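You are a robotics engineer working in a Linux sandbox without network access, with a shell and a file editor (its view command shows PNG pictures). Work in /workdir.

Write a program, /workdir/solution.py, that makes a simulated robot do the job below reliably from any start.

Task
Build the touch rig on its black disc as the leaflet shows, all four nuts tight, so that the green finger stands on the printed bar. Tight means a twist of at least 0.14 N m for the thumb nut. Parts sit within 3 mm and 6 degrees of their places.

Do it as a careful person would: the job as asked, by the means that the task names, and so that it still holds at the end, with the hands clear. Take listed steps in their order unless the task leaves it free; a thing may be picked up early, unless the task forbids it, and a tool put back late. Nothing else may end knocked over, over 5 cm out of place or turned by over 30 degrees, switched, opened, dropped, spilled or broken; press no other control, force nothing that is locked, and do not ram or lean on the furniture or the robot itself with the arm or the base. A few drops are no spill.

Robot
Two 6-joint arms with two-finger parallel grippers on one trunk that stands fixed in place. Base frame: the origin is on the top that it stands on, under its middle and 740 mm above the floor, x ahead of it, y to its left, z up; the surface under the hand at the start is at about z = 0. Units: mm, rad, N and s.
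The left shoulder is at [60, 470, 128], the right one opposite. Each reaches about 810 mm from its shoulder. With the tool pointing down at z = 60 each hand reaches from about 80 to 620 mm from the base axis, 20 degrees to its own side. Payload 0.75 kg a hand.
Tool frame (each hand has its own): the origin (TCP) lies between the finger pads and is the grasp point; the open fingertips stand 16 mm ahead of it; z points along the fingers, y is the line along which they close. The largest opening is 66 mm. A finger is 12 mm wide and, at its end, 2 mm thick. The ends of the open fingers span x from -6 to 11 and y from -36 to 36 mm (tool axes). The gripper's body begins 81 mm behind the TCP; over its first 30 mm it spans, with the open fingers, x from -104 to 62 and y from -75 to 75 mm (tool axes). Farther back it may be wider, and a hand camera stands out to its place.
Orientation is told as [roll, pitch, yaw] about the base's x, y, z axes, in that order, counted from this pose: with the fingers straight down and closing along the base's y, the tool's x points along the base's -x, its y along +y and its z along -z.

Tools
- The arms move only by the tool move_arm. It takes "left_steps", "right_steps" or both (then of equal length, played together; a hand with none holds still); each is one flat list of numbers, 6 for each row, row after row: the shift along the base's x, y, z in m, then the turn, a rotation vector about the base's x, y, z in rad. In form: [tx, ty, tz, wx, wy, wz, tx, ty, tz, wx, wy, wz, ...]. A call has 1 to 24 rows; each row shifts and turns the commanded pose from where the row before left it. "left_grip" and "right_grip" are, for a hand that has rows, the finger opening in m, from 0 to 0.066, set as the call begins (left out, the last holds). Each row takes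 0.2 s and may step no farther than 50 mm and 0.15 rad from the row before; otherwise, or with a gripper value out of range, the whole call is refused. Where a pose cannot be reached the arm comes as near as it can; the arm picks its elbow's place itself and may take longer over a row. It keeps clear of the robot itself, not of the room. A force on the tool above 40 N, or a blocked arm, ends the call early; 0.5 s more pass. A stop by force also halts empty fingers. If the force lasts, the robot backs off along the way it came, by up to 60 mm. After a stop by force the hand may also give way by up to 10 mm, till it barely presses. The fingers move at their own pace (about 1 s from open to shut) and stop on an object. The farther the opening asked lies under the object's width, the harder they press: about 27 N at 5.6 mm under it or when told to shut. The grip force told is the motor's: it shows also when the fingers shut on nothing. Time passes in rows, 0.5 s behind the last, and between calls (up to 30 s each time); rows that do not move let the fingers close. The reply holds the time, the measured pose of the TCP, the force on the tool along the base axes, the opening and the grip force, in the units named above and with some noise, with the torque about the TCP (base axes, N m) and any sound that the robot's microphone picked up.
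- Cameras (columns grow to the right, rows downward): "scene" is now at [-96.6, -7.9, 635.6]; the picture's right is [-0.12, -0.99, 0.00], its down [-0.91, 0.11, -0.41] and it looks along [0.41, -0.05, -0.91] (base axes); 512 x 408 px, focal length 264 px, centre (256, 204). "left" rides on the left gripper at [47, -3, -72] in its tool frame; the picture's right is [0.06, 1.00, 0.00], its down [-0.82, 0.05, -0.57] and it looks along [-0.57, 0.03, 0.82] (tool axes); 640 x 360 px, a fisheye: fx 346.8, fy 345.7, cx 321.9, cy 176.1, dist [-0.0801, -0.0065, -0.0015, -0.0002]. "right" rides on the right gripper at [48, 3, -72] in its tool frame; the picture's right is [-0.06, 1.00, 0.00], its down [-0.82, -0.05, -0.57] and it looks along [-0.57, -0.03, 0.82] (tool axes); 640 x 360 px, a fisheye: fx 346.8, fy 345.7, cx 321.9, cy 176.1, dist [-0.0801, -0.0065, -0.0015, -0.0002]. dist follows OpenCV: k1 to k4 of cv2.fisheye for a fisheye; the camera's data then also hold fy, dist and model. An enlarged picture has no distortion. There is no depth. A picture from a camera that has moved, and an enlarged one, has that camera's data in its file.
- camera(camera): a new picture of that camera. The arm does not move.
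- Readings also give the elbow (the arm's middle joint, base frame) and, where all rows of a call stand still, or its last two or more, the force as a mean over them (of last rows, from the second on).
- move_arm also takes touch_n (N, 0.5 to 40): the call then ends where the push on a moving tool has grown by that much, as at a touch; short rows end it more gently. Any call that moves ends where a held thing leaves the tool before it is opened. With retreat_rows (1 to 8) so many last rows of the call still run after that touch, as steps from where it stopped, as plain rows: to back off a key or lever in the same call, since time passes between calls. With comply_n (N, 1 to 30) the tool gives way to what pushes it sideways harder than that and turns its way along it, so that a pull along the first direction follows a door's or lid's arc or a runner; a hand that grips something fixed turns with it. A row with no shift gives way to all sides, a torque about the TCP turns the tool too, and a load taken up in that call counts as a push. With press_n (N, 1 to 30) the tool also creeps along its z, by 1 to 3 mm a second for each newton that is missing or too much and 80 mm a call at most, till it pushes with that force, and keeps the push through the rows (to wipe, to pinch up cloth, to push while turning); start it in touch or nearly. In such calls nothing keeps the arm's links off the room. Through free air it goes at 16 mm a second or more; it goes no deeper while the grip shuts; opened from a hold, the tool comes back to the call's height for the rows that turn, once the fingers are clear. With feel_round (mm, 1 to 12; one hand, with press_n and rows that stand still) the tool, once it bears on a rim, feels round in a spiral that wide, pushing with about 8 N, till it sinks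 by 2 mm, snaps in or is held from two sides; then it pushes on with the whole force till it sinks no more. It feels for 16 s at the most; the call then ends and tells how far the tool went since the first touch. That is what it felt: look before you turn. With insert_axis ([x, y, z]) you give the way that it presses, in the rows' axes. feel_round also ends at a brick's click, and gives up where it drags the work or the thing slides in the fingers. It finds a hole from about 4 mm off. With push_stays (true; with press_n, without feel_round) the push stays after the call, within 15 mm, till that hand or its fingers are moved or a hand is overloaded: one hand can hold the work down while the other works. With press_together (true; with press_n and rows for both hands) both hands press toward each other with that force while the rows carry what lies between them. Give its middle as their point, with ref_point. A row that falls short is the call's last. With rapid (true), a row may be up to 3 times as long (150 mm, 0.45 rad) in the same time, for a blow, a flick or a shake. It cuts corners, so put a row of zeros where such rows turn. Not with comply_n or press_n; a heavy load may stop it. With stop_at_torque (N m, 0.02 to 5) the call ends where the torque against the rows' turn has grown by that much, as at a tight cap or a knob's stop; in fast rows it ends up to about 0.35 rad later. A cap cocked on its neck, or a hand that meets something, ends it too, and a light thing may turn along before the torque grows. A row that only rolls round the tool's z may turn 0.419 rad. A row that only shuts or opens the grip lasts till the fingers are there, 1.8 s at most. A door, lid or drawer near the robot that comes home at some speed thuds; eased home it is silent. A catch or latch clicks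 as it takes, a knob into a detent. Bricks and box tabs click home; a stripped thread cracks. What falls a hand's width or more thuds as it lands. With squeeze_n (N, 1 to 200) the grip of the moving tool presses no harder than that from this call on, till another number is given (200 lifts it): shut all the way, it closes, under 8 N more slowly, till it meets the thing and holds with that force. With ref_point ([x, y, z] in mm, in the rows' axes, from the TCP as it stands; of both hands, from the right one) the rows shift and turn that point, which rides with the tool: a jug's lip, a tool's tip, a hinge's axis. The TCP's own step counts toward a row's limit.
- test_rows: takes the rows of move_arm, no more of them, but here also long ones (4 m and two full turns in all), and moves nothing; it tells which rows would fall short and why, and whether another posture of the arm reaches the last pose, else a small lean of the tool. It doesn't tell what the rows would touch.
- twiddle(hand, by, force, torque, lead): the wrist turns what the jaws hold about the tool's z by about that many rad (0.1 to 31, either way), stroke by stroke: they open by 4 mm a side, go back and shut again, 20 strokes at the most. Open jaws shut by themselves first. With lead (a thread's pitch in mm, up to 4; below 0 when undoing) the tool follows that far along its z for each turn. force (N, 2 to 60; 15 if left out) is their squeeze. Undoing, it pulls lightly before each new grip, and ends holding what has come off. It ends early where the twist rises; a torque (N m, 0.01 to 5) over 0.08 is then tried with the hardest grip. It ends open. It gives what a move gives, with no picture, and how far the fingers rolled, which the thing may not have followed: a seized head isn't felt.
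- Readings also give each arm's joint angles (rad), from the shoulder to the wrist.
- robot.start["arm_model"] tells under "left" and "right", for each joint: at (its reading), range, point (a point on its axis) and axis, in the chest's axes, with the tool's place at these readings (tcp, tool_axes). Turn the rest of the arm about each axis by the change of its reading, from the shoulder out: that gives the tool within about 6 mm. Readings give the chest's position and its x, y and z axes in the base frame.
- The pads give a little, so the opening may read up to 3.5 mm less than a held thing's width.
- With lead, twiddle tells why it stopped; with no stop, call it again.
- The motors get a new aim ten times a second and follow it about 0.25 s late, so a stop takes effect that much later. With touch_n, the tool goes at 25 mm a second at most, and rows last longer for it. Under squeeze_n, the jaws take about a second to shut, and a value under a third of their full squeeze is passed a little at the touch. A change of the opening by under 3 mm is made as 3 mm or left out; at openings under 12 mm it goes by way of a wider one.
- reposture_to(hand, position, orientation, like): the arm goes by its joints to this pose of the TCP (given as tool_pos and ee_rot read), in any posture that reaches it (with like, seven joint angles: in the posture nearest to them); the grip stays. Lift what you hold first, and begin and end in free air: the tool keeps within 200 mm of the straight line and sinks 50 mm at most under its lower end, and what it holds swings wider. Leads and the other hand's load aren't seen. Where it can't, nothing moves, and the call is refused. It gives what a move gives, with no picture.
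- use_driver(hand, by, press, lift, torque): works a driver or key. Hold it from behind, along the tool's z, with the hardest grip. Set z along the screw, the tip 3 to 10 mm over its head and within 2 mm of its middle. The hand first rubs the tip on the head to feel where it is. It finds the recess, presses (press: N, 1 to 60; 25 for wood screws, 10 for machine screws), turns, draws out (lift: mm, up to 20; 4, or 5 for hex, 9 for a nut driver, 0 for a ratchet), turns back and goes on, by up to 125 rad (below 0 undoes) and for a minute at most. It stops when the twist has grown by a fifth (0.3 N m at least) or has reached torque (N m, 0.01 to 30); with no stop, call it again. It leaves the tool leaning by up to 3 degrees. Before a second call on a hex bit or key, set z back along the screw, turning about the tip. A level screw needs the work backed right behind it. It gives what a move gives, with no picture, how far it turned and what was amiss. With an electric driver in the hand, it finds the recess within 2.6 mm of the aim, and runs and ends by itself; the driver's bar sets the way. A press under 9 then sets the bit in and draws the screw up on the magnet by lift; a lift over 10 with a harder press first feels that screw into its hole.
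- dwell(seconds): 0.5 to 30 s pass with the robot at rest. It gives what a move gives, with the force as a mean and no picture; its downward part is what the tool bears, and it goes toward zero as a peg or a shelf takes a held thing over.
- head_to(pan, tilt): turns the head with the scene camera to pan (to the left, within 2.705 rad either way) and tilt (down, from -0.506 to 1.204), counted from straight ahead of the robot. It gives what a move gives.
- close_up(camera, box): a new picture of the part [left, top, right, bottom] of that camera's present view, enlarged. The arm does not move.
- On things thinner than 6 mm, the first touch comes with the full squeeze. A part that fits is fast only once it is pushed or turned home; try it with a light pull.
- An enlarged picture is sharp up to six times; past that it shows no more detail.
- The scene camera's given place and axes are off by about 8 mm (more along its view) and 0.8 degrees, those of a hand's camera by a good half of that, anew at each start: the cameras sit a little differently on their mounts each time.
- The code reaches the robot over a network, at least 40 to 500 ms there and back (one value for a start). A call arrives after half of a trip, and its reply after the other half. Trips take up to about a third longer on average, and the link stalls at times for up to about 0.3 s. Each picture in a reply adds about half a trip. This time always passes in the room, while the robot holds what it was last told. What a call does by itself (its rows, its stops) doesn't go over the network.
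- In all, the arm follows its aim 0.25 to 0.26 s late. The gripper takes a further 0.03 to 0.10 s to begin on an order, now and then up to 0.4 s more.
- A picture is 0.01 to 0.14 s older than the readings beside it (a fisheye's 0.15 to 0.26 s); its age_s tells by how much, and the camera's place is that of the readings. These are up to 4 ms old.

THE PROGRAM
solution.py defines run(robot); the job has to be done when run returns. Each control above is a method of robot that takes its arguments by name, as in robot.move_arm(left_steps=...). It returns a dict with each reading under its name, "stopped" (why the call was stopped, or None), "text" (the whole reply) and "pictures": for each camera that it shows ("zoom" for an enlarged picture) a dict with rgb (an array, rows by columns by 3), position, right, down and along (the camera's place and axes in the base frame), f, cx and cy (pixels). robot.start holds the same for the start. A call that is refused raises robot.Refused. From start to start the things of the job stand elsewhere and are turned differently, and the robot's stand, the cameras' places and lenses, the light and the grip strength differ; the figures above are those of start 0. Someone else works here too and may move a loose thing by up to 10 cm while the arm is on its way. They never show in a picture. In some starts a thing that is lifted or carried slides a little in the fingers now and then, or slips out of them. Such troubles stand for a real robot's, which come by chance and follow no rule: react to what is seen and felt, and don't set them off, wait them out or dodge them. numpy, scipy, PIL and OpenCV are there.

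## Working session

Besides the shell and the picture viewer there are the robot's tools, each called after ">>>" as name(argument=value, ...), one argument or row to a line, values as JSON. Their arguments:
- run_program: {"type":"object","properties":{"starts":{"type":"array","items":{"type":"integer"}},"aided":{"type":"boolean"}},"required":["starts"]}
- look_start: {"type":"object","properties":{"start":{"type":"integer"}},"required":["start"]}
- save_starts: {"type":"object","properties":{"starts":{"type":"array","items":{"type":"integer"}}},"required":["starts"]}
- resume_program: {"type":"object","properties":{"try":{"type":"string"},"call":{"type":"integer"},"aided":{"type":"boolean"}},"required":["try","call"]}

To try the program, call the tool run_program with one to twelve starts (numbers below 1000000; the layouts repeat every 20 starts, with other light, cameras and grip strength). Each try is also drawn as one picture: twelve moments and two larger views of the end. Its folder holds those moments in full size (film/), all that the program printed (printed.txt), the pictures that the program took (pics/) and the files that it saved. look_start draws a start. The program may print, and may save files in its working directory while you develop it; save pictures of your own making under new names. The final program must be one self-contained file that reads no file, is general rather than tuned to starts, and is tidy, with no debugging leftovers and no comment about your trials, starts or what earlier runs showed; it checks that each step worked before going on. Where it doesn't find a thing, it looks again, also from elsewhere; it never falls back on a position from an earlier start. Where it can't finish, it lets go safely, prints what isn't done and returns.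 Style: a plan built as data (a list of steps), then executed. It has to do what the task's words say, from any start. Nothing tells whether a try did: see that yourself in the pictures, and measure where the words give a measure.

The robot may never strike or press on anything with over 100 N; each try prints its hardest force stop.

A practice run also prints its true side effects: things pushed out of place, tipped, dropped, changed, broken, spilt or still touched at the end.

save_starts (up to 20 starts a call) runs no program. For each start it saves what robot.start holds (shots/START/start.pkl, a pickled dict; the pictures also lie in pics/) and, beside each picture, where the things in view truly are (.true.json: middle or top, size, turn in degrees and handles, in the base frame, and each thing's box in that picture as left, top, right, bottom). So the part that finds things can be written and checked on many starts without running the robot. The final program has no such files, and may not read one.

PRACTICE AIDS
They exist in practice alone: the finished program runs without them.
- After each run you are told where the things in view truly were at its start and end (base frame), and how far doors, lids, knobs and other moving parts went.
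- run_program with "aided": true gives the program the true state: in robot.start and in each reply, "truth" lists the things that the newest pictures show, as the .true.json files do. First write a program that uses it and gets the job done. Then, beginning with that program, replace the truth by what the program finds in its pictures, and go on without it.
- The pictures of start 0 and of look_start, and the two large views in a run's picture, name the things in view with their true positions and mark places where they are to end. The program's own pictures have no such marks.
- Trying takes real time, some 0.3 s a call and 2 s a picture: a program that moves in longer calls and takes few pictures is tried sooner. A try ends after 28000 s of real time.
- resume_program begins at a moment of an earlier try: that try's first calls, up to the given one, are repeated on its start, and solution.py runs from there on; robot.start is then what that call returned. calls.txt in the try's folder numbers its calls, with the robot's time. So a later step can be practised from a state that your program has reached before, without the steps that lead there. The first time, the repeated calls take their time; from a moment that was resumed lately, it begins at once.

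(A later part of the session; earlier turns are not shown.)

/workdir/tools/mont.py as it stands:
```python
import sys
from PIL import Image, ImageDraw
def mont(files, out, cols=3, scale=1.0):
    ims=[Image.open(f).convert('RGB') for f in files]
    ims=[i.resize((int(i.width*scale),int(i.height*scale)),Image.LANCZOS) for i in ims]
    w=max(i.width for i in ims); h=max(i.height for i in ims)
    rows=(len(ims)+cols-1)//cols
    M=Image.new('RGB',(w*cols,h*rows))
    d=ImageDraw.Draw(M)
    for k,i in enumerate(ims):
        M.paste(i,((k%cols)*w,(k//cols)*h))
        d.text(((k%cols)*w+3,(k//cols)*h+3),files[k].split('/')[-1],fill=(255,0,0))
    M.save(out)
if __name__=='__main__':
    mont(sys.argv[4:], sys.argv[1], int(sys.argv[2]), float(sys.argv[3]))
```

```bash
cd /workdir && cat src/e_bench.py src/z_dev.py
```

```text
# ---------------------------------------------------------------- the bench

NEAR_BOX, WIDE_BOX = [150, 0, 490, 200], [110, 0, 530, 260]
REGIONS = {'disc': (200, 0, 140, 200), 'tray A': (180, 250, 150, 150), 'tray B': (90, -240, 150, 150)}
SLOTS = {'left': np.arange(0, 6), 'right': np.arange(6, 12),
         'disc': np.arange(12, 15), 'tray A': np.arange(15, 18), 'tray B': np.arange(18, 21)}
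LEVEL = 1e-4


class Part:
    """One part of the kit. Its pose counts from its owner: a station, or the hand that holds it."""

    def __init__(self, kind, owner, pose):
        self.kind, self.owner, self.pose = kind, owner, pose
        self.model = SHAPES[kind]
        self.height = max(piece[4] for piece in self.model)


class Bench:
    """What is known of the things on the table, and of how far the arms' readings are off."""

    def __init__(self, robot):
        self.robot = robot
        self.arms = {side: Arm(robot, side) for side in ('left', 'right')}
        self.parts = [Part(kind, tray, pose) for kind, (tray, poses) in HOMES.items() for pose in poses]
        self.stations, self.known = {}, set()
        self.doubt = np.diag(np.r_[[2.5 * DEG] * 12, [12, 12, 2 * DEG] * 3] ** 2)

    def part(self, kind, number=0):
        return [part for part in self.parts if part.kind == kind][number]

    def frame_of(self, owner):
        return self.arms[owner].tool if owner in self.arms else self.stations[owner]

    def pose_of(self, part):
        return self.frame_of(part.owner) @ part.pose

    def put(self, part, pose, owner=None):
        part.owner = owner or part.owner
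        part.pose = inv(self.frame_of(part.owner)) @ pose

    def bodies(self, owner, pose=None, but=None):
        pose = self.frame_of(owner) if pose is None else pose
        parts = [(part.model, pose @ part.pose) for part in self.parts if part.owner == owner and part is not but]
        return parts + ([(BASES[owner], pose)] if owner in BASES else [])

    def everything(self, but=None):
        return [body for owner in (*self.stations, *self.arms) for body in self.bodies(owner, but=but)]

    def survey(self, view, station):
        """Seeks a station in a picture of the scene camera."""
        def outline(pose, pixels=2, border=3):
            return view.outline(self.bodies(station, pose), pixels=pixels, border=border)

        x, y, *reaches = REGIONS[station]
        found = []
        for motion in view.search(outline(at(x, y), 4, -99), np.array([x, y, 0]), lattice(5, *reaches, 0),
                                  np.arange(-24, 25, 4) * DEG, slack=6, count=3):
            pose = motion @ at(x, y)
            yaws = np.arange(-6, 7, 1.5) * DEG * (4 if station == 'disc' else 1)
            pose = view.search(outline(pose), pose[:3, 3], lattice((2, 2, 6), 10, 10, 18), yaws, slack=3)[0] @ pose
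            pose = view.fit(outline(pose), pose[:3, 3], [8, 8, 8, 0.01, 0.01, 0.05], 3)[0] @ pose
            found.append((view.support(outline(pose), 1), pose))
        support, pose = max(found, key=lambda entry: entry[0])
        note('survey ' + station, view, outline(pose), support=support, at=pose[:3, 3], yaw=yaw_of(pose) / DEG)
        if support > 0.5:
            self.stations[station] = at(*pose[:2, 3], 0, yaw_of(pose))
            self.unsettle(station)
        return support > 0.5

    def unsettle(self, station):
        self.doubt[SLOTS[station], SLOTS[station]] += np.array([8, 8, 2 * DEG]) ** 2

    def look(self, arm, station, box=NEAR_BOX, but=None):
        """Takes a picture and finds where the hand is in relation to a station."""
        view = arm.picture(box)
        expected, pivot = view.pose, arm.tool[:3, 3]
        bodies, held = self.bodies(station, but=but), self.bodies(arm.side)
        if but is not None:
            held = held + [(but.model, self.pose_of(but))]

        def refined(motion):
            for reach in (14, 5):
                view.pose = inv(motion) @ expected
                marks = view.ring_marks(self.stations[station], bodies + held, reach / 4) if station == 'disc' else None
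                start = np.r_[moved(motion, pivot) - pivot, turn_vector(motion)]
                change, doubt = view.fit(view.outline(bodies, held), pivot, spread, reach, start, marks)
                motion = motion @ change
            view.pose = inv(motion) @ expected
            return view.support(view.outline(bodies, held), 2), motion, doubt

        if station != 'disc' and len(view.outline(bodies, held)[0]) < 25:
            return view
        self.age(arm)
        rates = self.rates(arm, station)
        spread = 2 * np.sqrt(np.diag(rates @ self.doubt @ rates.T))
        searches = [(lattice((1, 1, 2), 5, 5, 4), [0], 1, 1), (lattice((2, 2, 5), 36, 36, 25), np.arange(-8, 9, 2) * DEG, 2.5, 4)]
        found = []
        for shifts, yaws, slack, count in searches[int(spread[0] > 12):]:
            view.pose = expected
            found += [refined(motion) for motion in
                      view.search(view.outline(bodies, held, pixels=14), pivot, shifts, yaws, slack, count)]
            support, motion, doubt = max(found, key=lambda entry: entry[0] + 0.1 * (entry is found[0]))
            if support > 0.65:
                break
            spread = np.maximum(spread, [20, 20, 0, 0, 0, 0.1])
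        view.pose = inv(motion) @ expected
        note('look ' + station, view, view.outline(bodies, held), support=support, n=len(found),
             d=pivot - moved(motion, pivot), r=-turn_vector(motion) / DEG, sd=np.sqrt(np.diag(doubt))[:3])
        if support < 0.5:
            raise Trouble(f'the {station} is not where it was')
        if (arm.side, station) in self.known and norm((moved(motion, pivot) - pivot)[:2]) > 6:
            self.unsettle(station)
        self.learn(arm, station, inv(motion) @ arm.tool, 4 * doubt)
        view.pose = arm.tool @ arm.mount
        return view

    def age(self, arm):
        """The farther a hand has gone since it last looked, the less its correction is trusted."""
        way = gap(arm.tool, arm.seen_from)
        shift, turned = norm(way[:3]), norm(way[3:])
        drift = np.repeat([0.5 + 0.005 * shift + turned, 0.003 + 3e-5 * shift + 0.008 * turned], 3)
        spread = np.linalg.pinv(arm.forward(arm.joints + arm.offsets)[1]) * drift
        self.doubt[np.ix_(SLOTS[arm.side], SLOTS[arm.side])] += spread @ spread.T
        self.doubt[SLOTS['disc'], SLOTS['disc']] += np.array([0.3, 0.3, 0.004]) ** 2

    def rates(self, arm, station):
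        """How the tool's pose, as seen from a station, changes with all that is estimated."""
        rates = np.zeros((6, len(self.doubt)))
        tool, rates[:, SLOTS[arm.side]] = arm.forward(arm.joints + arm.offsets)
        swing = np.r_[np.cross(UP, tool[:3, 3] - self.stations[station][:3, 3]), UP]
        rates[:, SLOTS[station]] = -np.c_[np.eye(6)[:, :2], swing]
        return rates

    def learn(self, arm, station, tool, doubt):
        """Shares a seen error out among the joints' offsets and the stations' poses (a Kalman step)."""
        seen = inv(self.stations[station]) @ tool
        applied = np.zeros(len(self.doubt))
        for _ in range(3):
            rates = self.rates(arm, station)
            gain = self.doubt @ rates.T @ np.linalg.inv(rates @ self.doubt @ rates.T + doubt)
            change = gain @ (gap(self.stations[station] @ seen, arm.tool) + rates @ applied) - applied
            applied += change
            for side, each in self.arms.items():
                each.offsets = each.offsets + change[SLOTS[side]]
            for name, pose in self.stations.items():
                x, y, yaw = change[SLOTS[name]]
                self.stations[name] = at(x, y) @ pose @ at(yaw=yaw)
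        self.doubt -= gain @ rates @ self.doubt
        self.doubt = (self.doubt + self.doubt.T) / 2
        arm.seen_from = arm.tool

    def match(self, view, part, shifts, yaws, spread, axes=np.eye(4), pivot=None, slack=0.6):
        """The pose near its expected one at which a part fits a picture best, and how well it does.

        Shifts and spread count along the given axes.
        """
        world, back = view.pose, inv(axes)
        view.pose, pose = back @ world, back @ self.pose_of(part)
        others = [(model, back @ place) for model, place in self.everything(but=part)]
        pivot = pose[:3, 3] if pivot is None else pivot

        def outline(motion):
            return view.outline([(part.model, motion @ pose)], others, pixels=4)

        motion = view.search(outline(np.eye(4)), pivot, shifts, yaws, slack)[0]
        for reach in (6, 3):
            start = np.r_[moved(motion, pivot) - pivot, turn_vector(motion)]
            motion = view.fit(outline(motion), moved(motion, pivot), spread, reach, start)[0] @ motion
        support = view.support(outline(motion), 2)
        note('match ' + part.kind, view, outline(motion), support=support, d=moved(motion, pivot) - pivot, r=turn_vector(motion) / DEG)
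        view.pose = world
        return axes @ motion @ pose, support

    def find_standing(self, view, part, reach=3, rise=0):
        """Finds an upright part near where it is expected, and up to so much higher."""
        kind = KINDS[part.kind]
        yaws = np.arange(-6, 7) * DEG if kind.period else [0]
        shifts = lattice((0.5, 0.5, 1), reach, reach, rise / 2) + int(rise / 2) * UP
        sideways = 0.4 if kind.wobble or rise else 3
        spread = [sideways, sideways, 0.05 + rise, kind.wobble + LEVEL, kind.wobble + LEVEL, 0.1 if kind.period else LEVEL]
        if part.kind == 'finger arm' and part.owner == 'disc':
            shifts, spread = lattice((0.5, 0.5, 1), 4, 3, 4), [3, 3, 2, 0.02, 0.05, 0.05]
        pose, support = self.match(view, part, shifts, yaws, spread)
        if support > 0.5:
            self.put(part, pose)
        return support > 0.5

    def find_held(self, view, arm, fresh=False):
        """Finds the part in the fingers, where it may have slid since the last look."""
        part, pivot = arm.held, (TIPS - 3) * UP
        spin = 0.02 if KINDS[part.kind].period else LEVEL
        pose, support = self.match(view, part, lattice(0.5, 2, 1.5, 0), [0], [1, 1, 0.3, 0.005, 0.02, spin], arm.tool, pivot)
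        shift = norm(moved(inv(arm.tool) @ pose @ inv(part.pose), pivot) - pivot)
        if support < 0.6 or (not fresh and (shift > 0.5 or support < 0.85)):
            slid = self.match(view, part, lattice(0.5, 4, 1, 7) + 2 * UP, [0], [1, 0.5, 4, 0.01, 0.1, spin], arm.tool, pivot)
            if slid[1] > support + (-0.03 if shift > 0.5 else 0.06):
                pose, support = slid
        if support > 0.5:
            self.put(part, pose)
        return support > 0.5




# ================================================================ development only
import base64, os, pickle, time, traceback, zlib
np.set_printoptions(precision=2, suppress=True, linewidth=200)
DEV = dict(n=0, t=0, truth=None, pic=None, log=open('notes.txt', 'w'), calls=[])


def note(tag, view=None, outline=None, **values):
    def show(v):
        if isinstance(v, np.ndarray):
            return '[' + ' '.join('%.2f' % x if abs(x) < 3 else '%.1f' % x for x in v.ravel()) + ']'
        return '%.2f' % v if isinstance(v, (float, np.floating)) else str(v)
    print('%d %.0fs %s' % (DEV['n'], DEV['t'], tag), *('%s=%s' % (k, show(v)) for k, v in values.items()), file=DEV['log'], flush=True)
    if view is not None:
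        if not hasattr(view, 'drawn'):
            view.drawn = np.clip(255 * (view.rgb / 255.) ** .7, 0, 255).astype(np.uint8)[..., ::-1].copy()
            view.drawn[cv2.morphologyEx(view.blocked, cv2.MORPH_GRADIENT, np.ones((2, 2), np.uint8)) > 0] = (160, 80, 0)
        for u in view.project(outline[0]):
            cv2.circle(view.drawn, tuple(np.clip(u * 16, -1e5, 1e5).astype(int).tolist()), 12, (0, 0, 255) if tag.startswith('match') else (0, 255, 0), -1, cv2.LINE_AA, 4)
        cv2.imwrite('o%04d.jpg' % DEV['n'], view.drawn, [1, 88])
        DEV['calls'].append(('view', DEV['n'], tag, view.pose.copy()))


def extra(reply):
    return {k: v for k, v in reply.items() if not k.startswith(('left_', 'right_', 'chest', 'head')) and k not in ('text', 'pictures', 'truth', 'time_s') and v is not None}


class Spy:
    def __init__(self, robot):
        self.inner, self.start, self.Refused = robot, robot.start, robot.Refused

    def __getattr__(self, name):
        def call(**k):
            r = getattr(self.inner, name)(**k)
            DEV['n'] += 1
            DEV['t'] = r.get('time_s', DEV['t'])
            DEV['truth'] = r.get('truth') or DEV['truth']
            DEV['calls'].append((name, DEV['n'], k, {a: b for a, b in r.items() if a not in ('pictures', 'text')},
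                                 dump_state() if name in ('close_up', 'camera') else None))
            return r
        return call


def dump_state():
    b = DEV['bench']
    return pickle.dumps(dict(
        bench={k: v for k, v in vars(b).items() if k not in ('robot', 'arms', 'parts')},
        parts=[{k: v for k, v in vars(p).items() if k != 'model'} for p in b.parts],
        arms={s: {k: (b.parts.index(v) if k == 'held' and v else v) for k, v in vars(a).items() if k != 'robot'} for s, a in b.arms.items()}))


def load_state(b, blob):
    s = pickle.loads(blob)
    vars(b).update(s['bench'])
    b.parts = [Part(d['kind'], d['owner'], d['pose']) for d in s['parts']]
    for p, d in zip(b.parts, s['parts']):
        vars(p).update(d)
    for side, d in s['arms'].items():
        vars(b.arms[side]).update(d)
        if 'held' in d:
            b.arms[side].held = None if d['held'] is None else b.parts[d['held']]


def run(robot):
    robot = Spy(robot)
    if STATE:
        blank = dict(rgb=np.zeros((9, 9, 3), np.uint8), f=1, cx=1, cy=1, right=[1, 0, 0], down=[0, 1, 0], along=[0, 0, 1], position=[0, 0, 0])
        robot.start = dict(robot.start, pictures=dict(left=blank, right=blank, scene=blank))
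    bench = DEV['bench'] = Bench(robot)
    states = {}
    try:
        if STATE:
            load_state(bench, zlib.decompress(base64.b64decode(STATE)))
            DEV['n'] = CALL
        else:
            get_ready(bench)
        experiment(bench)
        for i, step in enumerate(PLAN):
            if i in STEPS:
                note('STEP %d %s' % (i, step.kind), cpu=time.process_time())
                do_step(bench, step)
                states[i] = (DEV['n'], dump_state())
    except Exception as e:
        note('FAILED ' + traceback.format_exc())
        print('FAILED', DEV['n'], repr(e))
    try:
        for arm in bench.arms.values():
            travel(bench, arm, PARKED[arm.side])
        robot.close_up(camera='scene', box=[110, 110, 410, 310])
    except Exception as e:
        print('park', repr(e))
    print('done', list(states), 'calls', DEV['n'], 'cpu %.0f' % time.process_time())
    pickle.dump(dict(states=states, calls=DEV['calls'], start={k: v for k, v in robot.start.items()}), open('log.pkl', 'wb'))
```

```bash
cd /workdir && cat src/f_steps.py
```

```text
# ---------------------------------------------------------------- handling

PARKED = {'left': at(280, 340, 190) @ DOWN, 'right': at(300, -380, 220) @ DOWN}
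PAD = 2.0
PITCH, STROKE, TIGHT = 1.0, 2.7, 0.23


def piece_ends(bodies):
    """The middles of the ends of all solid pieces, each with the piece's radius."""
    return np.array([[*moved(pose, (x, y, z)), np.hypot(half_x, half_y * (kind == 'box'))]
                     for model, pose in bodies for kind, x, y, foot, top, half_x, half_y in model
                     if kind in SOLID for z in (foot, top)])


def travel(bench, arm, goal, opening=None):
    """Takes the hand to a pose: up, across above all that stands on the way, and down."""
    start = arm.tool
    load = piece_ends(bench.bodies(arm.side) + [([rod(arm.opening / 2 + 20, 0, TIPS)], start)])
    radius = (np.linalg.norm(load[:, :2] - start[:2, 3], axis=1) + load[:, 3]).max()
    things = piece_ends([body for station in bench.stations for body in bench.bodies(station)])
    line = np.linspace(start[:2, 3], goal[:2, 3], 30)
    near = np.linalg.norm(things[:, None, :2] - line, axis=2).min(1) < radius + things[:, 3]
    level = things[near, 2].max(initial=0) + 22 + start[2, 3] - load[:, 2].min()
    poses = [raised(pose, max(level - pose[2, 3], least)) for pose, least in ((start, 0), (goal, 8))]
    arm.move(*poses, goal, opening=opening)


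def overview(bench, arm, station):
    middle = moved(bench.stations[station], (*BASES[station][0][1:3], 0))
    travel(bench, arm, at(max(middle[0] + 20, 170), middle[1], 170) @ DOWN)
    bench.look(arm, station, WIDE_BOX)
    bench.known.add((arm.side, station))


def grasp_pose(bench, part, yaw, lean=0.0):
    tips = bench.pose_of(part) @ at(z=KINDS[part.kind].tips + 3 * abs(lean), yaw=yaw)
    return tips @ DOWN @ frame(turn([0, -lean, 0])) @ at(-PAD - np.clip(8 * lean, -3, 3), 0, -TIPS)


def lean_for(arm, place):
    """How far the hand has to lean toward its shoulder to reach a place."""
    away = norm((place[:3, 3] - arm.points[0])[:2]) + 0.25 * max(place[2, 3] - 40, 0)
    return np.arcsin(np.clip((away - 515) / 270, 0, 0.5))


def locate(bench, arm, part):
    if not bench.find_standing(bench.look(arm, part.owner), part):
        raise Trouble(f'the {part.kind} is not where it was')


def take_hold(bench, arm, part, yaws, lean=0.0):
    """Grips a standing part, with the first of the hand's yaws that the arm reaches."""
    kind = KINDS[part.kind]
    above = part.height - kind.tips

    def grasp(yaw, height):
        return raised(grasp_pose(bench, part, yaw, lean), height)

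    travel(bench, arm, grasp(yaws[0], above + 22), kind.width + 10)
    yaw = next((yaw for yaw in yaws if arm.reaches(grasp(yaw, above + 22), grasp(yaw, -6))), None)
    if yaw is None:
        raise Trouble(f'the {part.kind} is out of reach')
    if yaw != yaws[0]:
        arm.move(grasp(yaw, above + 30), grasp(yaw, above + 18))
    locate(bench, arm, part)
    arm.sink(grasp(yaw, above + 4), TIPS * UP, 1.5, 3)
    arm.sink(grasp(yaw, 0), TIPS * UP, 0.8)
    arm.grip(0)
    note('grip', opening=arm.opening, off=gap(grasp(yaw, 0), arm.tool)[:3], yaw=yaw / DEG, lean=lean / DEG)
    if abs(arm.opening - kind.width + 1.5) > 3:
        raise Trouble(f'the fingers missed the {part.kind}')
    bench.put(part, bench.pose_of(part), arm.side)
    arm.held, arm.held_yaw = part, yaw
    bench.find_held(arm.picture(NEAR_BOX), arm, fresh=True)
    note('held', at=part.pose[:3, 3], up=part.pose[:3, 2] / DEG)


def let_go(bench, arm, pose):
    """Opens the fingers and lifts the hand off the part, which is expected to end at the pose."""
    part, kind = arm.held, KINDS[arm.held.kind]
    arm.grip(kind.width + 12)
    bench.put(part, pose, 'disc')
    arm.held = None
    arm.lift(moved(pose, part.height * UP)[2] + 17 - moved(arm.tool, TIPS * UP)[2])


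def pick(bench, arm, part, place):
    kind = KINDS[part.kind]
    lean, yaws = lean_for(arm, raised(place, kind.tips)), (90,)
    if part.kind == 'locating pin' and norm(gap(bench.pose_of(bench.part('collared post')), bench.pose_of(part))[:2]) < 90:
        lean = -22 * DEG
    elif lean < 4 * DEG or 90 not in kind.yaws:
        lean, yaws = 0, kind.yaws
    take_hold(bench, arm, part, arm.handed * DEG * np.array(yaws), lean)
    arm.lift(kind.lift + 8)


def seat_pose(bench, arm, place):
    """The tool's pose that brings the held part to a place, turned as suits the hand."""
    part, kind = arm.held, KINDS[arm.held.kind]
    spare = wrapped(yaw_of(place @ inv(part.pose)) - yaw_of(bench.stations['disc']) - arm.held_yaw)
    part.pose = part.pose @ at(yaw=spare - wrapped(spare, kind.period * DEG) if kind.period else spare)
    return place @ inv(part.pose)


def place_of(bench, step):
    return (bench.stations['disc'] if step.on == 'disc' else bench.pose_of(bench.part(step.on))) @ step.place


class Seating:
    """The way of a held part down to its place."""

    def __init__(self, bench, arm, step):
        self.bench, self.arm, self.step = bench, arm, step
        self.part, self.kind = bench.part(step.kind, step.number), KINDS[step.kind]

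    def goal(self, height):
        return seat_pose(self.bench, self.arm, place_of(self.bench, self.step) @ at(z=height))

    @property
    def miss(self):
        return gap(self.bench.pose_of(self.part), place_of(self.bench, self.step))

    @property
    def height(self):
        return self.miss[2]

    def look(self):
        bench, arm = self.bench, self.arm
        loose = bench.part(self.step.on) if self.step.on in ('printed bar', 'finger arm') else None
        view = bench.look(arm, 'disc', but=loose if self.step.on == 'finger arm' else None)
        if loose and not bench.find_standing(view, loose):
            raise Trouble(f'the {loose.kind} has moved')
        if not bench.find_held(view, arm):
            raise Trouble(f'the {self.part.kind} is not seen in the fingers')
        note('seen', d=self.miss[:3], r=self.miss[3:] / DEG, F=arm.force)

    def approach(self):
        travel(self.bench, self.arm, self.goal(self.kind.depth + 24))
        self.look()
        self.arm.sink(self.goal(self.kind.depth + 9), self.part.pose[:3, 3], 1.5, 3)

    def align(self, gate):
        """Brings the part exactly over its place, a little above the gate's height."""
        askew = (0.35 if self.kind.period == 180 else 1.2) * DEG
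        for allowed in (0.6, 0.7, 0.8, 1.0):
            self.look()
            off = self.arm.sink(self.goal(gate + 2.5), self.part.pose[:3, 3], 0.4, askew=askew)
            note('aligned', d=self.miss[:3], r=self.miss[3:] / DEG, F=self.arm.force)
            if off < allowed:
                return
            self.rise(gate)
        raise Trouble(f'the hand does not come to rest over the place of the {self.part.kind}')

    def rise(self, gate):
        self.arm.lift(14, self.goal(gate))
        self.arm.move(self.goal(min(self.height - 3, gate + 9)), pace=6)

    def push(self, down_to=0.0):
        """Lowers the part until it is there or blocked."""
        stalls = 0
        while self.height > down_to + 1.2 and stalls < (1 if self.arm.force[2] > 11 else 3):
            before = self.height
            if stalls:
                self.arm.press(3)
            else:
                self.arm.nudge(self.goal(max(before - 6, down_to - 0.5)), self.part.pose[:3, 3], 0.6, pressing=True)
            stalls = stalls + 1 if before - self.height < 1.5 else 0
            note('push', d=self.miss[:3], r=self.miss[3:] / DEG, F=self.arm.force)

    def feel(self):
        reply = self.arm.play_rows(np.zeros(12), press_n=6, feel_round=2, insert_axis=[0, 0, -1])
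        self.arm.aim = self.arm.joints
        note('felt', x=reply['stopped'])

    def release(self, rise=0):
        """Lets go, and looks whether the part has come to its place or is up to so much higher."""
        let_go(self.bench, self.arm, place_of(self.bench, self.step))
        seen = self.bench.find_standing(self.bench.look(self.arm, 'disc', but=self.part), self.part, rise=rise)
        note('PLACED ' + self.part.kind, d=self.miss[:3], r=self.miss[3:] / DEG, seen=seen)
        if not seen:
            raise Trouble(f'the {self.part.kind} is not seen at its place')


def fetch(bench, arm, step):
    seating = Seating(bench, arm, step)
    if arm.held is None:
        if (arm.side, seating.part.owner) not in bench.known:
            overview(bench, arm, seating.part.owner)
        pick(bench, arm, seating.part, place_of(bench, step))
    seating.approach()
    return seating


# ---------------------------------------------------------------- the steps

def plug(bench, arm, step):
    """Puts a part onto a peg or into a hole, feeling for the fit where it is blocked."""
    seating = fetch(bench, arm, step)
    gate = seating.kind.depth
    home = max(2.6, gate / 4.5)
    for attempt in range(6):
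        seating.align(gate)
        seating.push()
        seating.look()
        if seating.height > home and norm(seating.miss[:2]) < 1.8 and attempt % 2 == 0:
            seating.feel()
            seating.look()
            if home < seating.height < gate - 2:
                seating.push()
                seating.look()
        if seating.height < home:
            break
        gate = min(seating.height, seating.kind.depth)
        seating.rise(gate)
    else:
        raise Trouble(f'the {step.kind} does not go in')
    seating.release(rise=6)
    if seating.height > 2.6:
        raise Trouble(f'the {step.kind} sits too high')


def lay(bench, arm, step):
    """Lays a part down loosely."""
    seating = fetch(bench, arm, step)
    seating.align(-0.5)
    seating.release()


def lower_finger(bench, arm, step):
    """Lowers the finger through its guide, lightly held, and stands it upright on the bar."""
    seating = fetch(bench, arm, step)
    gate = seating.kind.depth
    arm.grip(0, squeeze=2)
    for _ in range(4):
        seating.align(gate)
        guide = moved(bench.part(step.on).pose, (-33, 0, 10))
        seating.push(8)
        seating.look()
        if seating.height < 14:
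            break
        seating.rise(gate)
    else:
        raise Trouble('the finger does not go through its guide')
    seating.step = step._replace(on='disc', place=at(guide[0] - 0.4, 0, BAR_TOP))
    arm.sink(seating.goal(3), seating.part.pose[:3, 3], 0.5)
    seating.push(-0.3)
    note('righted', d=seating.miss[:3], r=seating.miss[3:] / DEG, F=arm.force, guide=guide)
    seating.release(rise=6)


def stir_bar(bench, arm):
    """Moves the bar in small circles on its plate, so that hanging pins find their holes."""
    bar, plate = bench.part('printed bar'), bench.part('upper plate')
    take_hold(bench, arm, bar, [arm.handed * 90 * DEG])
    middle = raised(seat_pose(bench, arm, bench.pose_of(plate) @ at(z=6)), 0)
    arm.relax()
    arm.nudge(raised(middle, arm.tool[2, 3] - middle[2, 3]), bar.pose[:3, 3])
    angle = np.linspace(0, 6 * np.pi, 25)
    spiral = 2.0 * np.sin(angle / 6)[:, None] * np.c_[np.cos(angle), np.sin(angle)]
    arm.play_rows(np.c_[np.diff(spiral, axis=0) / 1000, np.zeros((24, 4))])
    note('stirred', d=gap(bench.pose_of(bar), bench.pose_of(plate))[:3], F=arm.force)
    let_go(bench, arm, bench.pose_of(plate) @ at(z=6))
    locate(bench, arm, bar)


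def drop_pin(bench, arm, step):
    """Starts a pin in its hole and lets it slide home: a push on it would tip the loose stack."""
    seating = fetch(bench, arm, step)
    gate, pin = seating.kind.depth, seating.part
    arm.grip(0, squeeze=1)
    for _ in range(4):
        seating.align(gate)
        seating.push(gate - 3.5)
        seating.look()
        if seating.height < gate - 2:
            break
        seating.rise(gate)
    else:
        raise Trouble('the pin does not go in')
    seating.release(rise=10)
    for _ in range(3):
        if seating.height < 1.5:
            return
        watch = arm.tool
        stir_bar(bench, arm)
        travel(bench, arm, watch)
        bench.put(pin, place_of(bench, step))
        bench.find_standing(bench.look(arm, 'disc', but=pin), pin, rise=10)
        note('PIN', d=seating.miss[:3])
    raise Trouble('the pin does not slide home')


def tighten(bench, arm, step):
    """Runs a nut down in whole turns of the wrist, then slowly on to well over the twist asked."""
    nut = bench.part(step.kind, step.number)

    def grasp():
        middle = bench.pose_of(nut)[:3, 3]
        return at(*middle[:2], 33.5 + 0.3 * (middle[2] - 28) + TIPS, yaw_of(arm.tool)) @ DOWN

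    def turn_left():
        view = bench.look(arm, 'disc', but=nut)
        pose, support = bench.match(view, nut, lattice(0.5, 0.5, 0.5, 2), [0], [0.3, 0.3, 1.5, LEVEL, LEVEL, LEVEL])
        if support < 0.5:
            raise Trouble('the nut is not seen on its stud')
        height = pose[2, 3] - step.place[2, 3]
        nut.pose = raised(step.place, height)
        note('nut', up=height, miss=arm.miss(grasp(), TIPS * UP), tilt=gap(grasp(), arm.tool)[3:5] / DEG)
        return height / PITCH * 2 * np.pi

    travel(bench, arm, raised(grasp(), 36), 28)
    arm.roll(0.3 - arm.wound)
    arm.true_spindle(-3)
    bench.look(arm, 'disc', but=nut)
    arm.sink(raised(grasp(), 15), TIPS * UP, 1.5, 3)
    arm.sink(raised(grasp(), 1), TIPS * UP, 0.8)
    arm.relax()
    firm = 0
    for _ in range(14):
        left = turn_left()
        for _ in range(4):
            miss = arm.miss(grasp(), TIPS * UP)
            if norm(miss[:2]) < 1 and abs(miss[2]) < 1.8:
                break
            arm.nudge(grasp(), TIPS * UP, 0.8)
            if abs(miss[2]) > 1.5:
                arm.relax()
        arm.grip(0)
        if left > 0.5:
            arm.roll(min(left - 0.3, STROKE - arm.wound), stop_at_torque=0.2)
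        twists = [arm.twist]
        while arm.wound < STROKE - 0.1 and firm < 3:
            arm.roll(0.4 if arm.twist < 0.12 else 0.15, still=2)
            firm += arm.twist > TIGHT
            twists.append(arm.twist)
        note('stroke', twists=np.array(twists), w=arm.opening, miss=arm.miss(grasp(), TIPS * UP))
        arm.grip(28)
        if firm == 3 and turn_left() < 2.4 * np.pi:
            arm.lift(32)
            arm.roll(-arm.wound)
            return
        firm %= 3
        arm.roll((-STROKE - arm.wound) / 2)
        arm.true_spindle(-STROKE - arm.wound)
    raise Trouble('the nut does not get tight')


def draw_out(bench, arm, step):
    """Takes the finger arm, by the end wall of its square hole, from beside the shoulder to where it can be gripped."""
    part = bench.part(step.kind)

    def pinch(aside, height, pose=None):
        wall = (bench.pose_of(part) if pose is None else pose) @ at(43, aside, part.height + height, 90 * DEG)
        return wall @ DOWN @ frame(turn([0, 22 * DEG, 0])) @ at(-PAD, 0, -TIPS)

    for _ in range(4):
        if bench.pose_of(part)[1, 3] > -305:
            return
        travel(bench, arm, pinch(30, 45), 26)
        locate(bench, arm, part)
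        arm.move(pinch(8, 22), opening=13)
        aside = next((aside for aside in (0, 1.5, 3) if arm.reaches(pinch(aside, 8), pinch(aside, -5))), None)
        if aside is None:
            raise Trouble(f'the {part.kind} is out of reach')
        locate(bench, arm, part)
        arm.sink(pinch(aside + 2, 7), TIPS * UP, 1.5, 3)
        arm.sink(pinch(aside, aside - 3), TIPS * UP, 1.0, 0.7)
        note('pinch', aside=aside, miss=arm.miss(pinch(aside, -3), TIPS * UP), F=arm.force)
        arm.grip(0)
        note('pinch', w=arm.opening)
        end = bench.stations[step.on] @ step.place
        if arm.opening > 2:
            arm.move(pinch(aside + 2, 3), pinch(38, 3), pinch(-42, 3, end), pinch(aside, 3, end), pace=8)
            arm.sink(pinch(aside, aside - 2, end), TIPS * UP, 5)
            bench.put(part, end)
        note('pinch', w=arm.opening)
        arm.grip(13)
        arm.move(arm.tool @ at(z=-45), pace=8)
        arm.move(pinch(35, 70), opening=40)
        view = bench.look(arm, step.on, WIDE_BOX, but=part)
        pose, support = bench.match(view, part, lattice(2, 40, 90, 0), np.arange(-45, 46, 3) * DEG,
                                    [50, 50, 0.05, LEVEL, LEVEL, 1], slack=2)
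        if support < 0.5:
            raise Trouble(f'the {part.kind} is not seen')
        bench.put(part, pose)
    raise Trouble(f'the {part.kind} does not come out')


# ---------------------------------------------------------------- the plan

Step = namedtuple('Step', 'action kind number hand on place')

PLAN = (
    [Step(plug, 'spacer', i, 'left', 'disc', at(*stud, 10)) for i, stud in enumerate(STUDS)]
    + [Step(plug, 'lower plate', 0, 'left', 'disc', at(z=22))]
    + [Step(plug, 'thumb nut', i, 'left', 'disc', at(*stud, 34)) for i, stud in enumerate(STUDS)]
    + [Step(tighten, 'thumb nut', i, 'left' if y > 0 else 'right', 'disc', at(x, y, 28)) for i, (x, y) in enumerate(STUDS)]
    + [Step(plug, 'load cell', 0, 'left', 'lower plate', at(z=-4)),
       Step(plug, 'upper plate', 0, 'right', 'load cell', at(z=28)),
       Step(lay, 'printed bar', 0, 'right', 'upper plate', at(z=6))]
    + [Step(drop_pin, 'locating pin', i, 'right', 'printed bar', at(*hole, -5.5)) for i, hole in enumerate(PIN_HOLES)]
    + [Step(plug, 'collared post', 0, 'right', 'disc', at(66, 0, 10)),
       Step(draw_out, 'finger arm', 0, 'right', 'tray B', at(82, -30, 7)),
       Step(plug, 'finger arm', 0, 'right', 'collared post', at(-33, 0, 93)),
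       Step(lower_finger, 'test finger', 0, 'right', 'finger arm', at(-33, 0, -19))]
)


def get_ready(bench):
    view = View(bench.robot.start['pictures']['scene'])
    for station in REGIONS:
        bench.survey(view, station)
    for side, tray in (('right', 'tray B'), ('left', 'tray A')):
        arm = bench.arms[side]
        arm.move(at(220, arm.tool[1, 3], 220) @ DOWN, PARKED[side])
        arm.find_fingers(NEAR_BOX)


def regroup(bench, arm):
    """After trouble, frees the hand and lifts it clear."""
    if arm.held is not None and arm.opening < KINDS[arm.held.kind].width - 4.5:
        note('LOST ' + arm.held.kind)
        raise RuntimeError('lost')
    if arm.held is None:
        arm.grip(min(arm.opening + 12, 66))
    arm.lift(np.clip(220 - arm.tool[2, 3], 5, 60))
    if abs(arm.wound) > 1.5 and arm.held is None:
        arm.roll(-arm.wound)
    if arm.held is None:
        bench.known -= {(arm.side, station) for station in bench.stations}


def do_step(bench, step):
    arm = bench.arms[step.hand]
    for _ in range(3):
        try:
            for other in bench.arms.values():
                if other is not arm and norm(gap(other.tool, PARKED[other.side])[:3]) > 60:
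                    travel(bench, other, PARKED[other.side])
            if (arm.side, 'disc') not in bench.known:
                overview(bench, arm, 'disc')
            return step.action(bench, arm, step)
        except (Trouble, bench.robot.Refused) as trouble:
            print(f'{step.kind}: {trouble}')
            note(f'TROUBLE {trouble}')
            regroup(bench, arm)
    raise Trouble(f'the {step.kind} is not done')


def run(robot):
    bench = Bench(robot)
    get_ready(bench)
    for step in PLAN:
        do_step(bench, step)
```

```bash
cd /workdir; ls tools runs; cat tools/build.py tools/ed.py tools/sm.py tools/vw.py tools/lib.py
```

```text
runs:
002_start1
003_start0
004_start0
005_start0
006_start0
006_start1
006_start2
006_start3
007_start1
008_start0
009_start0
009_start1
009_start2
010_start1
011_start0
011_start1
012_start1
013_start1
014_start0
014_start1
014_start2
015_start1
015_start2
015_start3
016_start3
017_start3
018_start3
019_start3
020_start0
020_start1
020_start2
021_start2
022_start2
023_start2
024_start2
025_start2
026_start2
027_start1
027_start13
027_start4
027_start5
027_start6
027_start7
028_start10
028_start11
028_start12
028_start14
028_start15
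028_start20
028_start23
028_start4
028_start5
028_start7
028_start8
028_start9

tools:
a1.py
a2.py
a3.py
a4.py
a5.py
a6.py
a7.py
ac.py
ba.py
ba2.py
ba3.py
build.py
dims.py
drift.py
ed.py
fg.py
fin.py
he.py
kin.py
lib.py
mont.py
mv.py
play.py
sc.py
sl.py
sm.py
tr.py
tw.py
vw.py
"""build.py final | build.py dev STEPS [run_folder (after_step | cCALL) [experiment.py]]"""
import sys,glob,pickle,base64,zlib,ast
body=''.join(open(f).read() for f in sorted(glob.glob('/workdir/src/[a-y]_*.py')))
if sys.argv[1]=='final':
    lines=body.split('\n'); drop=set()
    for n in ast.walk(ast.parse(body)):
        if isinstance(n,ast.Expr) and isinstance(n.value,ast.Call) and getattr(n.value.func,'id','')=='note': drop|=set(range(n.lineno-1,n.end_lineno))
    body='\n'.join(l for i,l in enumerate(lines) if i not in drop)
else:
    body+=open('/workdir/src/z_dev.py').read()+'\nSTEPS = %r\n'%list(eval(sys.argv[2]))
    if len(sys.argv)>3 and sys.argv[3]!='-':
        L=pickle.load(open('/workdir/runs/%s/log.pkl'%sys.argv[3],'rb'))
        if sys.argv[4][0]=='c': n=int(sys.argv[4][1:]); s=[c[4] for c in L['calls'] if c[1]==n and c[0]!='view'][0]
        else: n,s=L['states'][int(sys.argv[4])]
        body+='CALL = %d\nSTATE = %r\n'%(n,base64.b64encode(zlib.compress(s))); print('resume at call',n)
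    else: body+='STATE = None\n'
    body+=open(sys.argv[5]).read() if len(sys.argv)>5 else 'def experiment(bench): pass\n'
compile(body,'solution.py','exec'); open('/workdir/solution.py','w').write(body)
def sub(f,a,b):
    f='/workdir/src/'+f if not f.startswith('/') else f
    import glob; f=glob.glob(f+'*')[0]
    s=open(f).read(); assert s.count(a)==1,(f,a,s.count(a)); open(f,'w').write(s.replace(a,b))
def between(f,a,b,new):
    import glob; f=glob.glob('/workdir/src/'+f+'*')[0]
    s=open(f).read(); assert s.count(a)==1,(f,a,s.count(a)); i=s.index(a); j=s.index(b,i+len(a)) if b else len(s)
    open(f,'w').write(s[:i]+new+s[j:])
import sys,re,glob
for d in sorted(sum((glob.glob('/workdir/runs/%s*'%a) for a in sys.argv[1:]),[])):
    steps=[];
    for l in open(d+'/notes.txt'):
        m=re.match(r'(\d+) (\d+)s (.*)',l)
        if not m: continue
        n,t,r=int(m[1]),int(m[2]),m[3]
        if r.startswith('STEP'): steps.append(dict(i=r.split()[1],n0=n,n=n,f='',low=1))
        if not steps: continue
        s=steps[-1]; s['n']=n
        for k,c in (('felt','F'),('aligned','a'),('stirred','S'),('TROUBLE','T'),('stroke','|'),('LOST','L')):
            if r.startswith(k): s['f']+=c
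        m=re.match(r'look .* support=([\d.]+) n=(\d)',r)
        if m: s['low']=min(s['low'],float(m[1]))
    print(d.split('/')[-1],' '.join('%s:%d%s%s'%(s['i'],s['n']-s['n0'],s['f'].replace('a','',1) if '|' not in s['f'] else '|%d'%s['f'].count('|')+s['f'].replace('|',''),'(%.2f)'%s['low'] if s['low']<0.66 else '') for s in steps))
# helpers: restore bench + view at a close_up call of a run
exec(open('/workdir/tools/lib.py').read())
import json
from PIL import Image
def restore(run, n, LR=None):
    L,R=LR or load(run)
    calls=[c for c in L['calls'] if c[0] in('close_up','camera')]
    i=[c[1] for c in calls].index(n); c=calls[i]
    blank=dict(rgb=np.zeros((9,9,3),np.uint8),f=1,cx=1,cy=1,right=[1,0,0],down=[0,1,0],along=[0,0,1],position=[0,0,0])
    class R2: start=dict(L['start'],pictures=dict(left=blank,right=blank,scene=blank))
    b=Bench(R2); s=pickle.loads(c[4]); vars(b).update(s['bench'])
    b.parts=[Part(d['kind'],d['owner'],d['pose']) for d in s['parts']]
    for p,d in zip(b.parts,s['parts']): vars(p).update(d)
    for side,d in s['arms'].items():
        vars(b.arms[side]).update(d); b.arms[side].held=None if d['held'] is None else b.parts[d['held']]
    zs=[c2 for c2 in calls if c2[0]=='close_up']; files=sorted(glob.glob('/workdir/runs/%s/pics/*zoom.*g'%run),key=lambda f:int(os.path.basename(f).split('_')[0]))
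    f=files[len(files)-len(zs)+[z[1] for z in zs].index(n)]
    pic=json.load(open(os.path.splitext(f)[0]+'.json')); pic['rgb']=np.array(Image.open(f).convert('RGB'))
    class Rb:
        def close_up(self,**k): return dict(pictures=dict(zoom=pic))
    b.robot=Rb()
    for a in b.arms.values(): a.robot=b.robot
    return b,c,pic
def note(tag,view=None,outline=None,**v):
    if QUIET[0]: return
    print(tag,*('%s=%s'%(k,np.round(x,2) if isinstance(x,(float,np.ndarray,np.floating)) else x) for k,x in v.items()))
    if view is not None:
        if not hasattr(view,'drawn'): view.drawn=np.clip(255*(view.rgb/255.)**.7,0,255).astype(np.uint8)[...,::-1].copy()
        for u in view.project(outline[0]): cv2.circle(view.drawn,tuple(np.clip(u*16,-1e5,1e5).astype(int).tolist()),12,(0,0,255) if tag.startswith('match') else (0,255,0),-1,cv2.LINE_AA,4)
QUIET=[0]
import pickle,os,sys,glob,time
def note(*a,**k): pass
exec(''.join(open(f).read() for f in sorted(glob.glob('/workdir/src/[a-y]_*.py'))))
np.set_printoptions(precision=1,suppress=True,linewidth=220)
def load(run):
    L=pickle.load(open('/workdir/runs/%s/log.pkl'%run,'rb'))
    class R: start=L['start']
    return L,R
def fm(v,f='%5.1f'): return ' '.join(f%x for x in v)
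```

```bash
cd /workdir && ls runs/028_start20 | head -20; ls runs/028_start20/film; ls pics; cat tools/tw.py tools/fin.py tools/tr.py tools/mv.py; python3 tools/fin.py 028_start23 028_start5 028_start7 028_start15
```

```text
calls.txt
film
film.png
log.pkl
notes.txt
o0000.jpg
o0002.jpg
o0005.jpg
o0007.jpg
o0009.jpg
o0013.jpg
o0021.jpg
o0024.jpg
o0026.jpg
o0035.jpg
o0037.jpg
o0041.jpg
o0045.jpg
o0054.jpg
o0058.jpg
00_0s.png
01_21s.png
02_40s.png
03_57s.png
04_84s.png
05_102s.png
06_121s.png
07_143s.png
08_175s.png
09_206s.png
10_245s.png
11_286s.png
exec(open('/workdir/tools/lib.py').read())
L,R=load(sys.argv[1]); h=sys.argv[2]; a=Arm(R,h); lo,hi=int(sys.argv[3]),int(sys.argv[4]); P=None
for c in L['calls']:
    if c[0]!='move_arm': continue
    w0=a.wound; q0=a.joints; a.read(c[3]); rows=np.reshape(c[2].get(h+'_steps',[]),(-1,6))
    if lo<=c[1]<=hi and len(rows):
        if P is None: P=a.tool[:3,3]; Q=a.joints
        cmd=rows.sum(0)[3:]@a.tool[:3,2]
        T=c[3].get('truth') or []
        nut=min((t for t in T if 'nut' in t['name']),key=lambda t:norm(np.array(t['centre'][:2])-a.tool[:2,3]),default=None)
        d=[t for t in T if 'disc' in t['name']]
        print(c[1],'%5.2f %5.2f'%(cmd,a.wound),'tq %5.2f'%a.twist,'w',a.opening,'p',fm(a.tool[:3,3]-P,'%4.1f'),'q',fm((a.joints-Q)[:5]*1e3,'%3.0f'),'F',fm(a.force,'%3.0f'),nut and int(nut['yaw']),d and fm(d[0]['centre'][:2],'%d'),(c[3]['stopped'] or '')[:10])
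exec(open('/workdir/tools/vw.py').read())
ims=[]
for run in sys.argv[1:]:
    LR=load(run); n=[c[1] for c in LR[0]['calls'] if c[0]=='close_up' and c[2]['camera']=='right'][-1]
    b,c,pic=restore(run,n,LR); a=b.arms['right']; f=b.part('test finger'); g=b.part('finger arm'); po=b.part('collared post')
    QUIET[0]=1
    keep=b.parts; held=b.bodies
    def bodies(owner,pose=None,but=None):
        if owner=='right': return [(p.model,b.pose_of(p)) for p in (g,po)]
        return [x for x in held(owner,pose,but) if x[0] is not g.model and x[0] is not po.model]
    b.bodies=bodies; v=b.look(a,'disc',but=f); b.bodies=held
    out=run[4:]
    for p,z in ((g,10),(f,33)):
        pose,s=b.match(v,p,lattice((0.5,0.5,1),3,3,8),[0],[3,3,2,0.05,0.05,0.05]); b.put(p,pose)
        out+=' | %s %.2f mid %s r %s'%(p.kind,s,moved(p.pose,(0,0,z)),turn_vector(p.pose)/DEG)
    print(out,'hole top',moved(g.pose,(-33,0,19.7)),'head',moved(f.pose,(0,0,64.5)),'bar',b.part('printed bar').pose[:2,3])
    ims.append(pic['rgb'][...,::-1])
cv2.imwrite('/tmp/m.png',cv2.resize(np.hstack(ims),None,fx=0.6,fy=0.6,interpolation=cv2.INTER_AREA))
exec(open('/workdir/tools/lib.py').read())
L,R=load(sys.argv[1]); lo,hi=int(sys.argv[2]),int(sys.argv[3]); names=sys.argv[4:]; last=None
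for c in L['calls']:
    if c[0]!='view' and lo<=c[1]<=hi and c[3].get('truth'):
        s=' | '.join('%s %s yaw %d tilt %d z %s'%(t['name'][-5:],fm(t['centre'],'%d'),t['yaw'],t['tilt'],fm(t['foot_top_z'],'%d')) for t in c[3]['truth'] if any(n in t['name'] for n in names) and not ('pin' in t['name'] and t['centre'][2]==22))
        if s!=last: print(c[1],c[0][:5],s)
        last=s
exec(open('/workdir/tools/lib.py').read())
L,R=load(sys.argv[1]); h=sys.argv[2]; a=Arm(R,h); C=a.tool.copy(); lo,hi=int(sys.argv[3]),int(sys.argv[4])
for c in L['calls']:
    if c[0] not in('move_arm','twiddle'): continue
    q0=a.joints; T0=a.tool; a.read(c[3]); rows=np.reshape(c[2].get(h+'_steps',[]),(-1,6))
    for r in rows: C=about(C[:3,3],r*np.repeat([1000,1],3))@C
    if lo<=c[1]<=hi and (len(rows) or c[0]=='twiddle'):
        qc=a.backward(C,a.joints); J=a.forward(a.joints)[1]; tau=J.T@np.r_[a.force/1000,c[3][h+'_ft_torque']]
        print('%3d %2d'%(c[1],len(rows)),'cmd',fm(rows.sum(0)[:3]*1000,'%6.1f'),'got',fm(gap(a.tool,T0)[:3],'%6.1f'),'| dq',fm((a.joints-q0)[[0,1,2,4]]*1e3,'%4.0f'),'| lead',fm((qc-a.joints)[[0,1,2,4]]*1e3,'%4.0f'),'| tau',fm(tau[[0,1,2,4]]))
start23 | finger arm 0.87 mid [ 30.9   1.8 110.3] r [-1.1 -3.5 -0.1] | test finger 0.96 mid [ -2.2   1.  112.7] r [ 1.9 -1.2  0. ] hole top [ -2.6   2.  118. ] head [ -2.8  -0.  144.2] bar [-0.4  0.5]
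start5 | finger arm 0.79 mid [ 33.4   1.8 111. ] r [-1.1 -3.8 -0.4] | test finger 0.99 mid [ -2.3   1.  113.3] r [ 2.3 -0.3  0. ] hole top [ -0.2   2.2 118.5] head [ -2.5  -0.3 144.8] bar [ 0.1 -0.7]
start7 | finger arm 0.92 mid [ 30.4   1.8 110.3] r [-1.3 -2.9  0. ] | test finger 0.89 mid [ -2.7   1.4 113.3] r [-0.4 -0.6  0. ] hole top [ -3.    2.  118.3] head [ -3.1   1.6 144.8] bar [0.7 0.4]
start15 | finger arm 0.88 mid [ 30.6  -0.3 110.5] r [ 0.3 -3.6 -0.1] | test finger 0.91 mid [ -2.2  -0.1 113. ] r [-0.  -0.3  0. ] hole top [ -2.9  -0.3 118.2] head [ -2.4  -0.1 144.5] bar [-0.  -0.1]
```

View /workdir/start0/pics/000_scene.png

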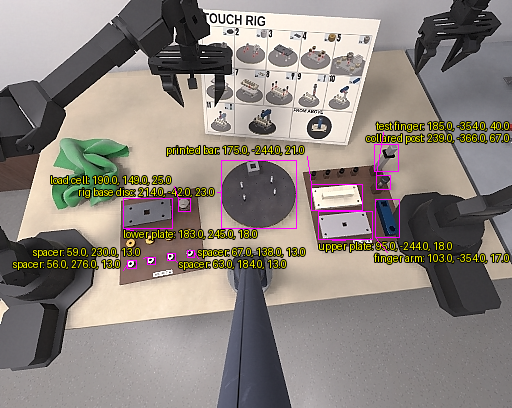

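```bash
cd /workdir && for r in 20 9 14; do ls runs/028_start$r/pics | tail -2; tail -12 runs/028_start$r/notes.txt | grep -v '^  ' | cut -c1-200; done; python3 tools/mont.py /tmp/m.png 2 1 $(for r in 20 9 14 23; do ls runs/028_start$r/pics/*zoom.png | sort -V | tail -1; done)
```

```text
246_zoom.json
246_zoom.png

Traceback (most recent call last):
RuntimeError: lost

512_zoom.json
512_zoom.png

Traceback (most recent call last):
RuntimeError: lost

294_zoom.json
294_zoom.png

Traceback (most recent call last):
RuntimeError: lost
```

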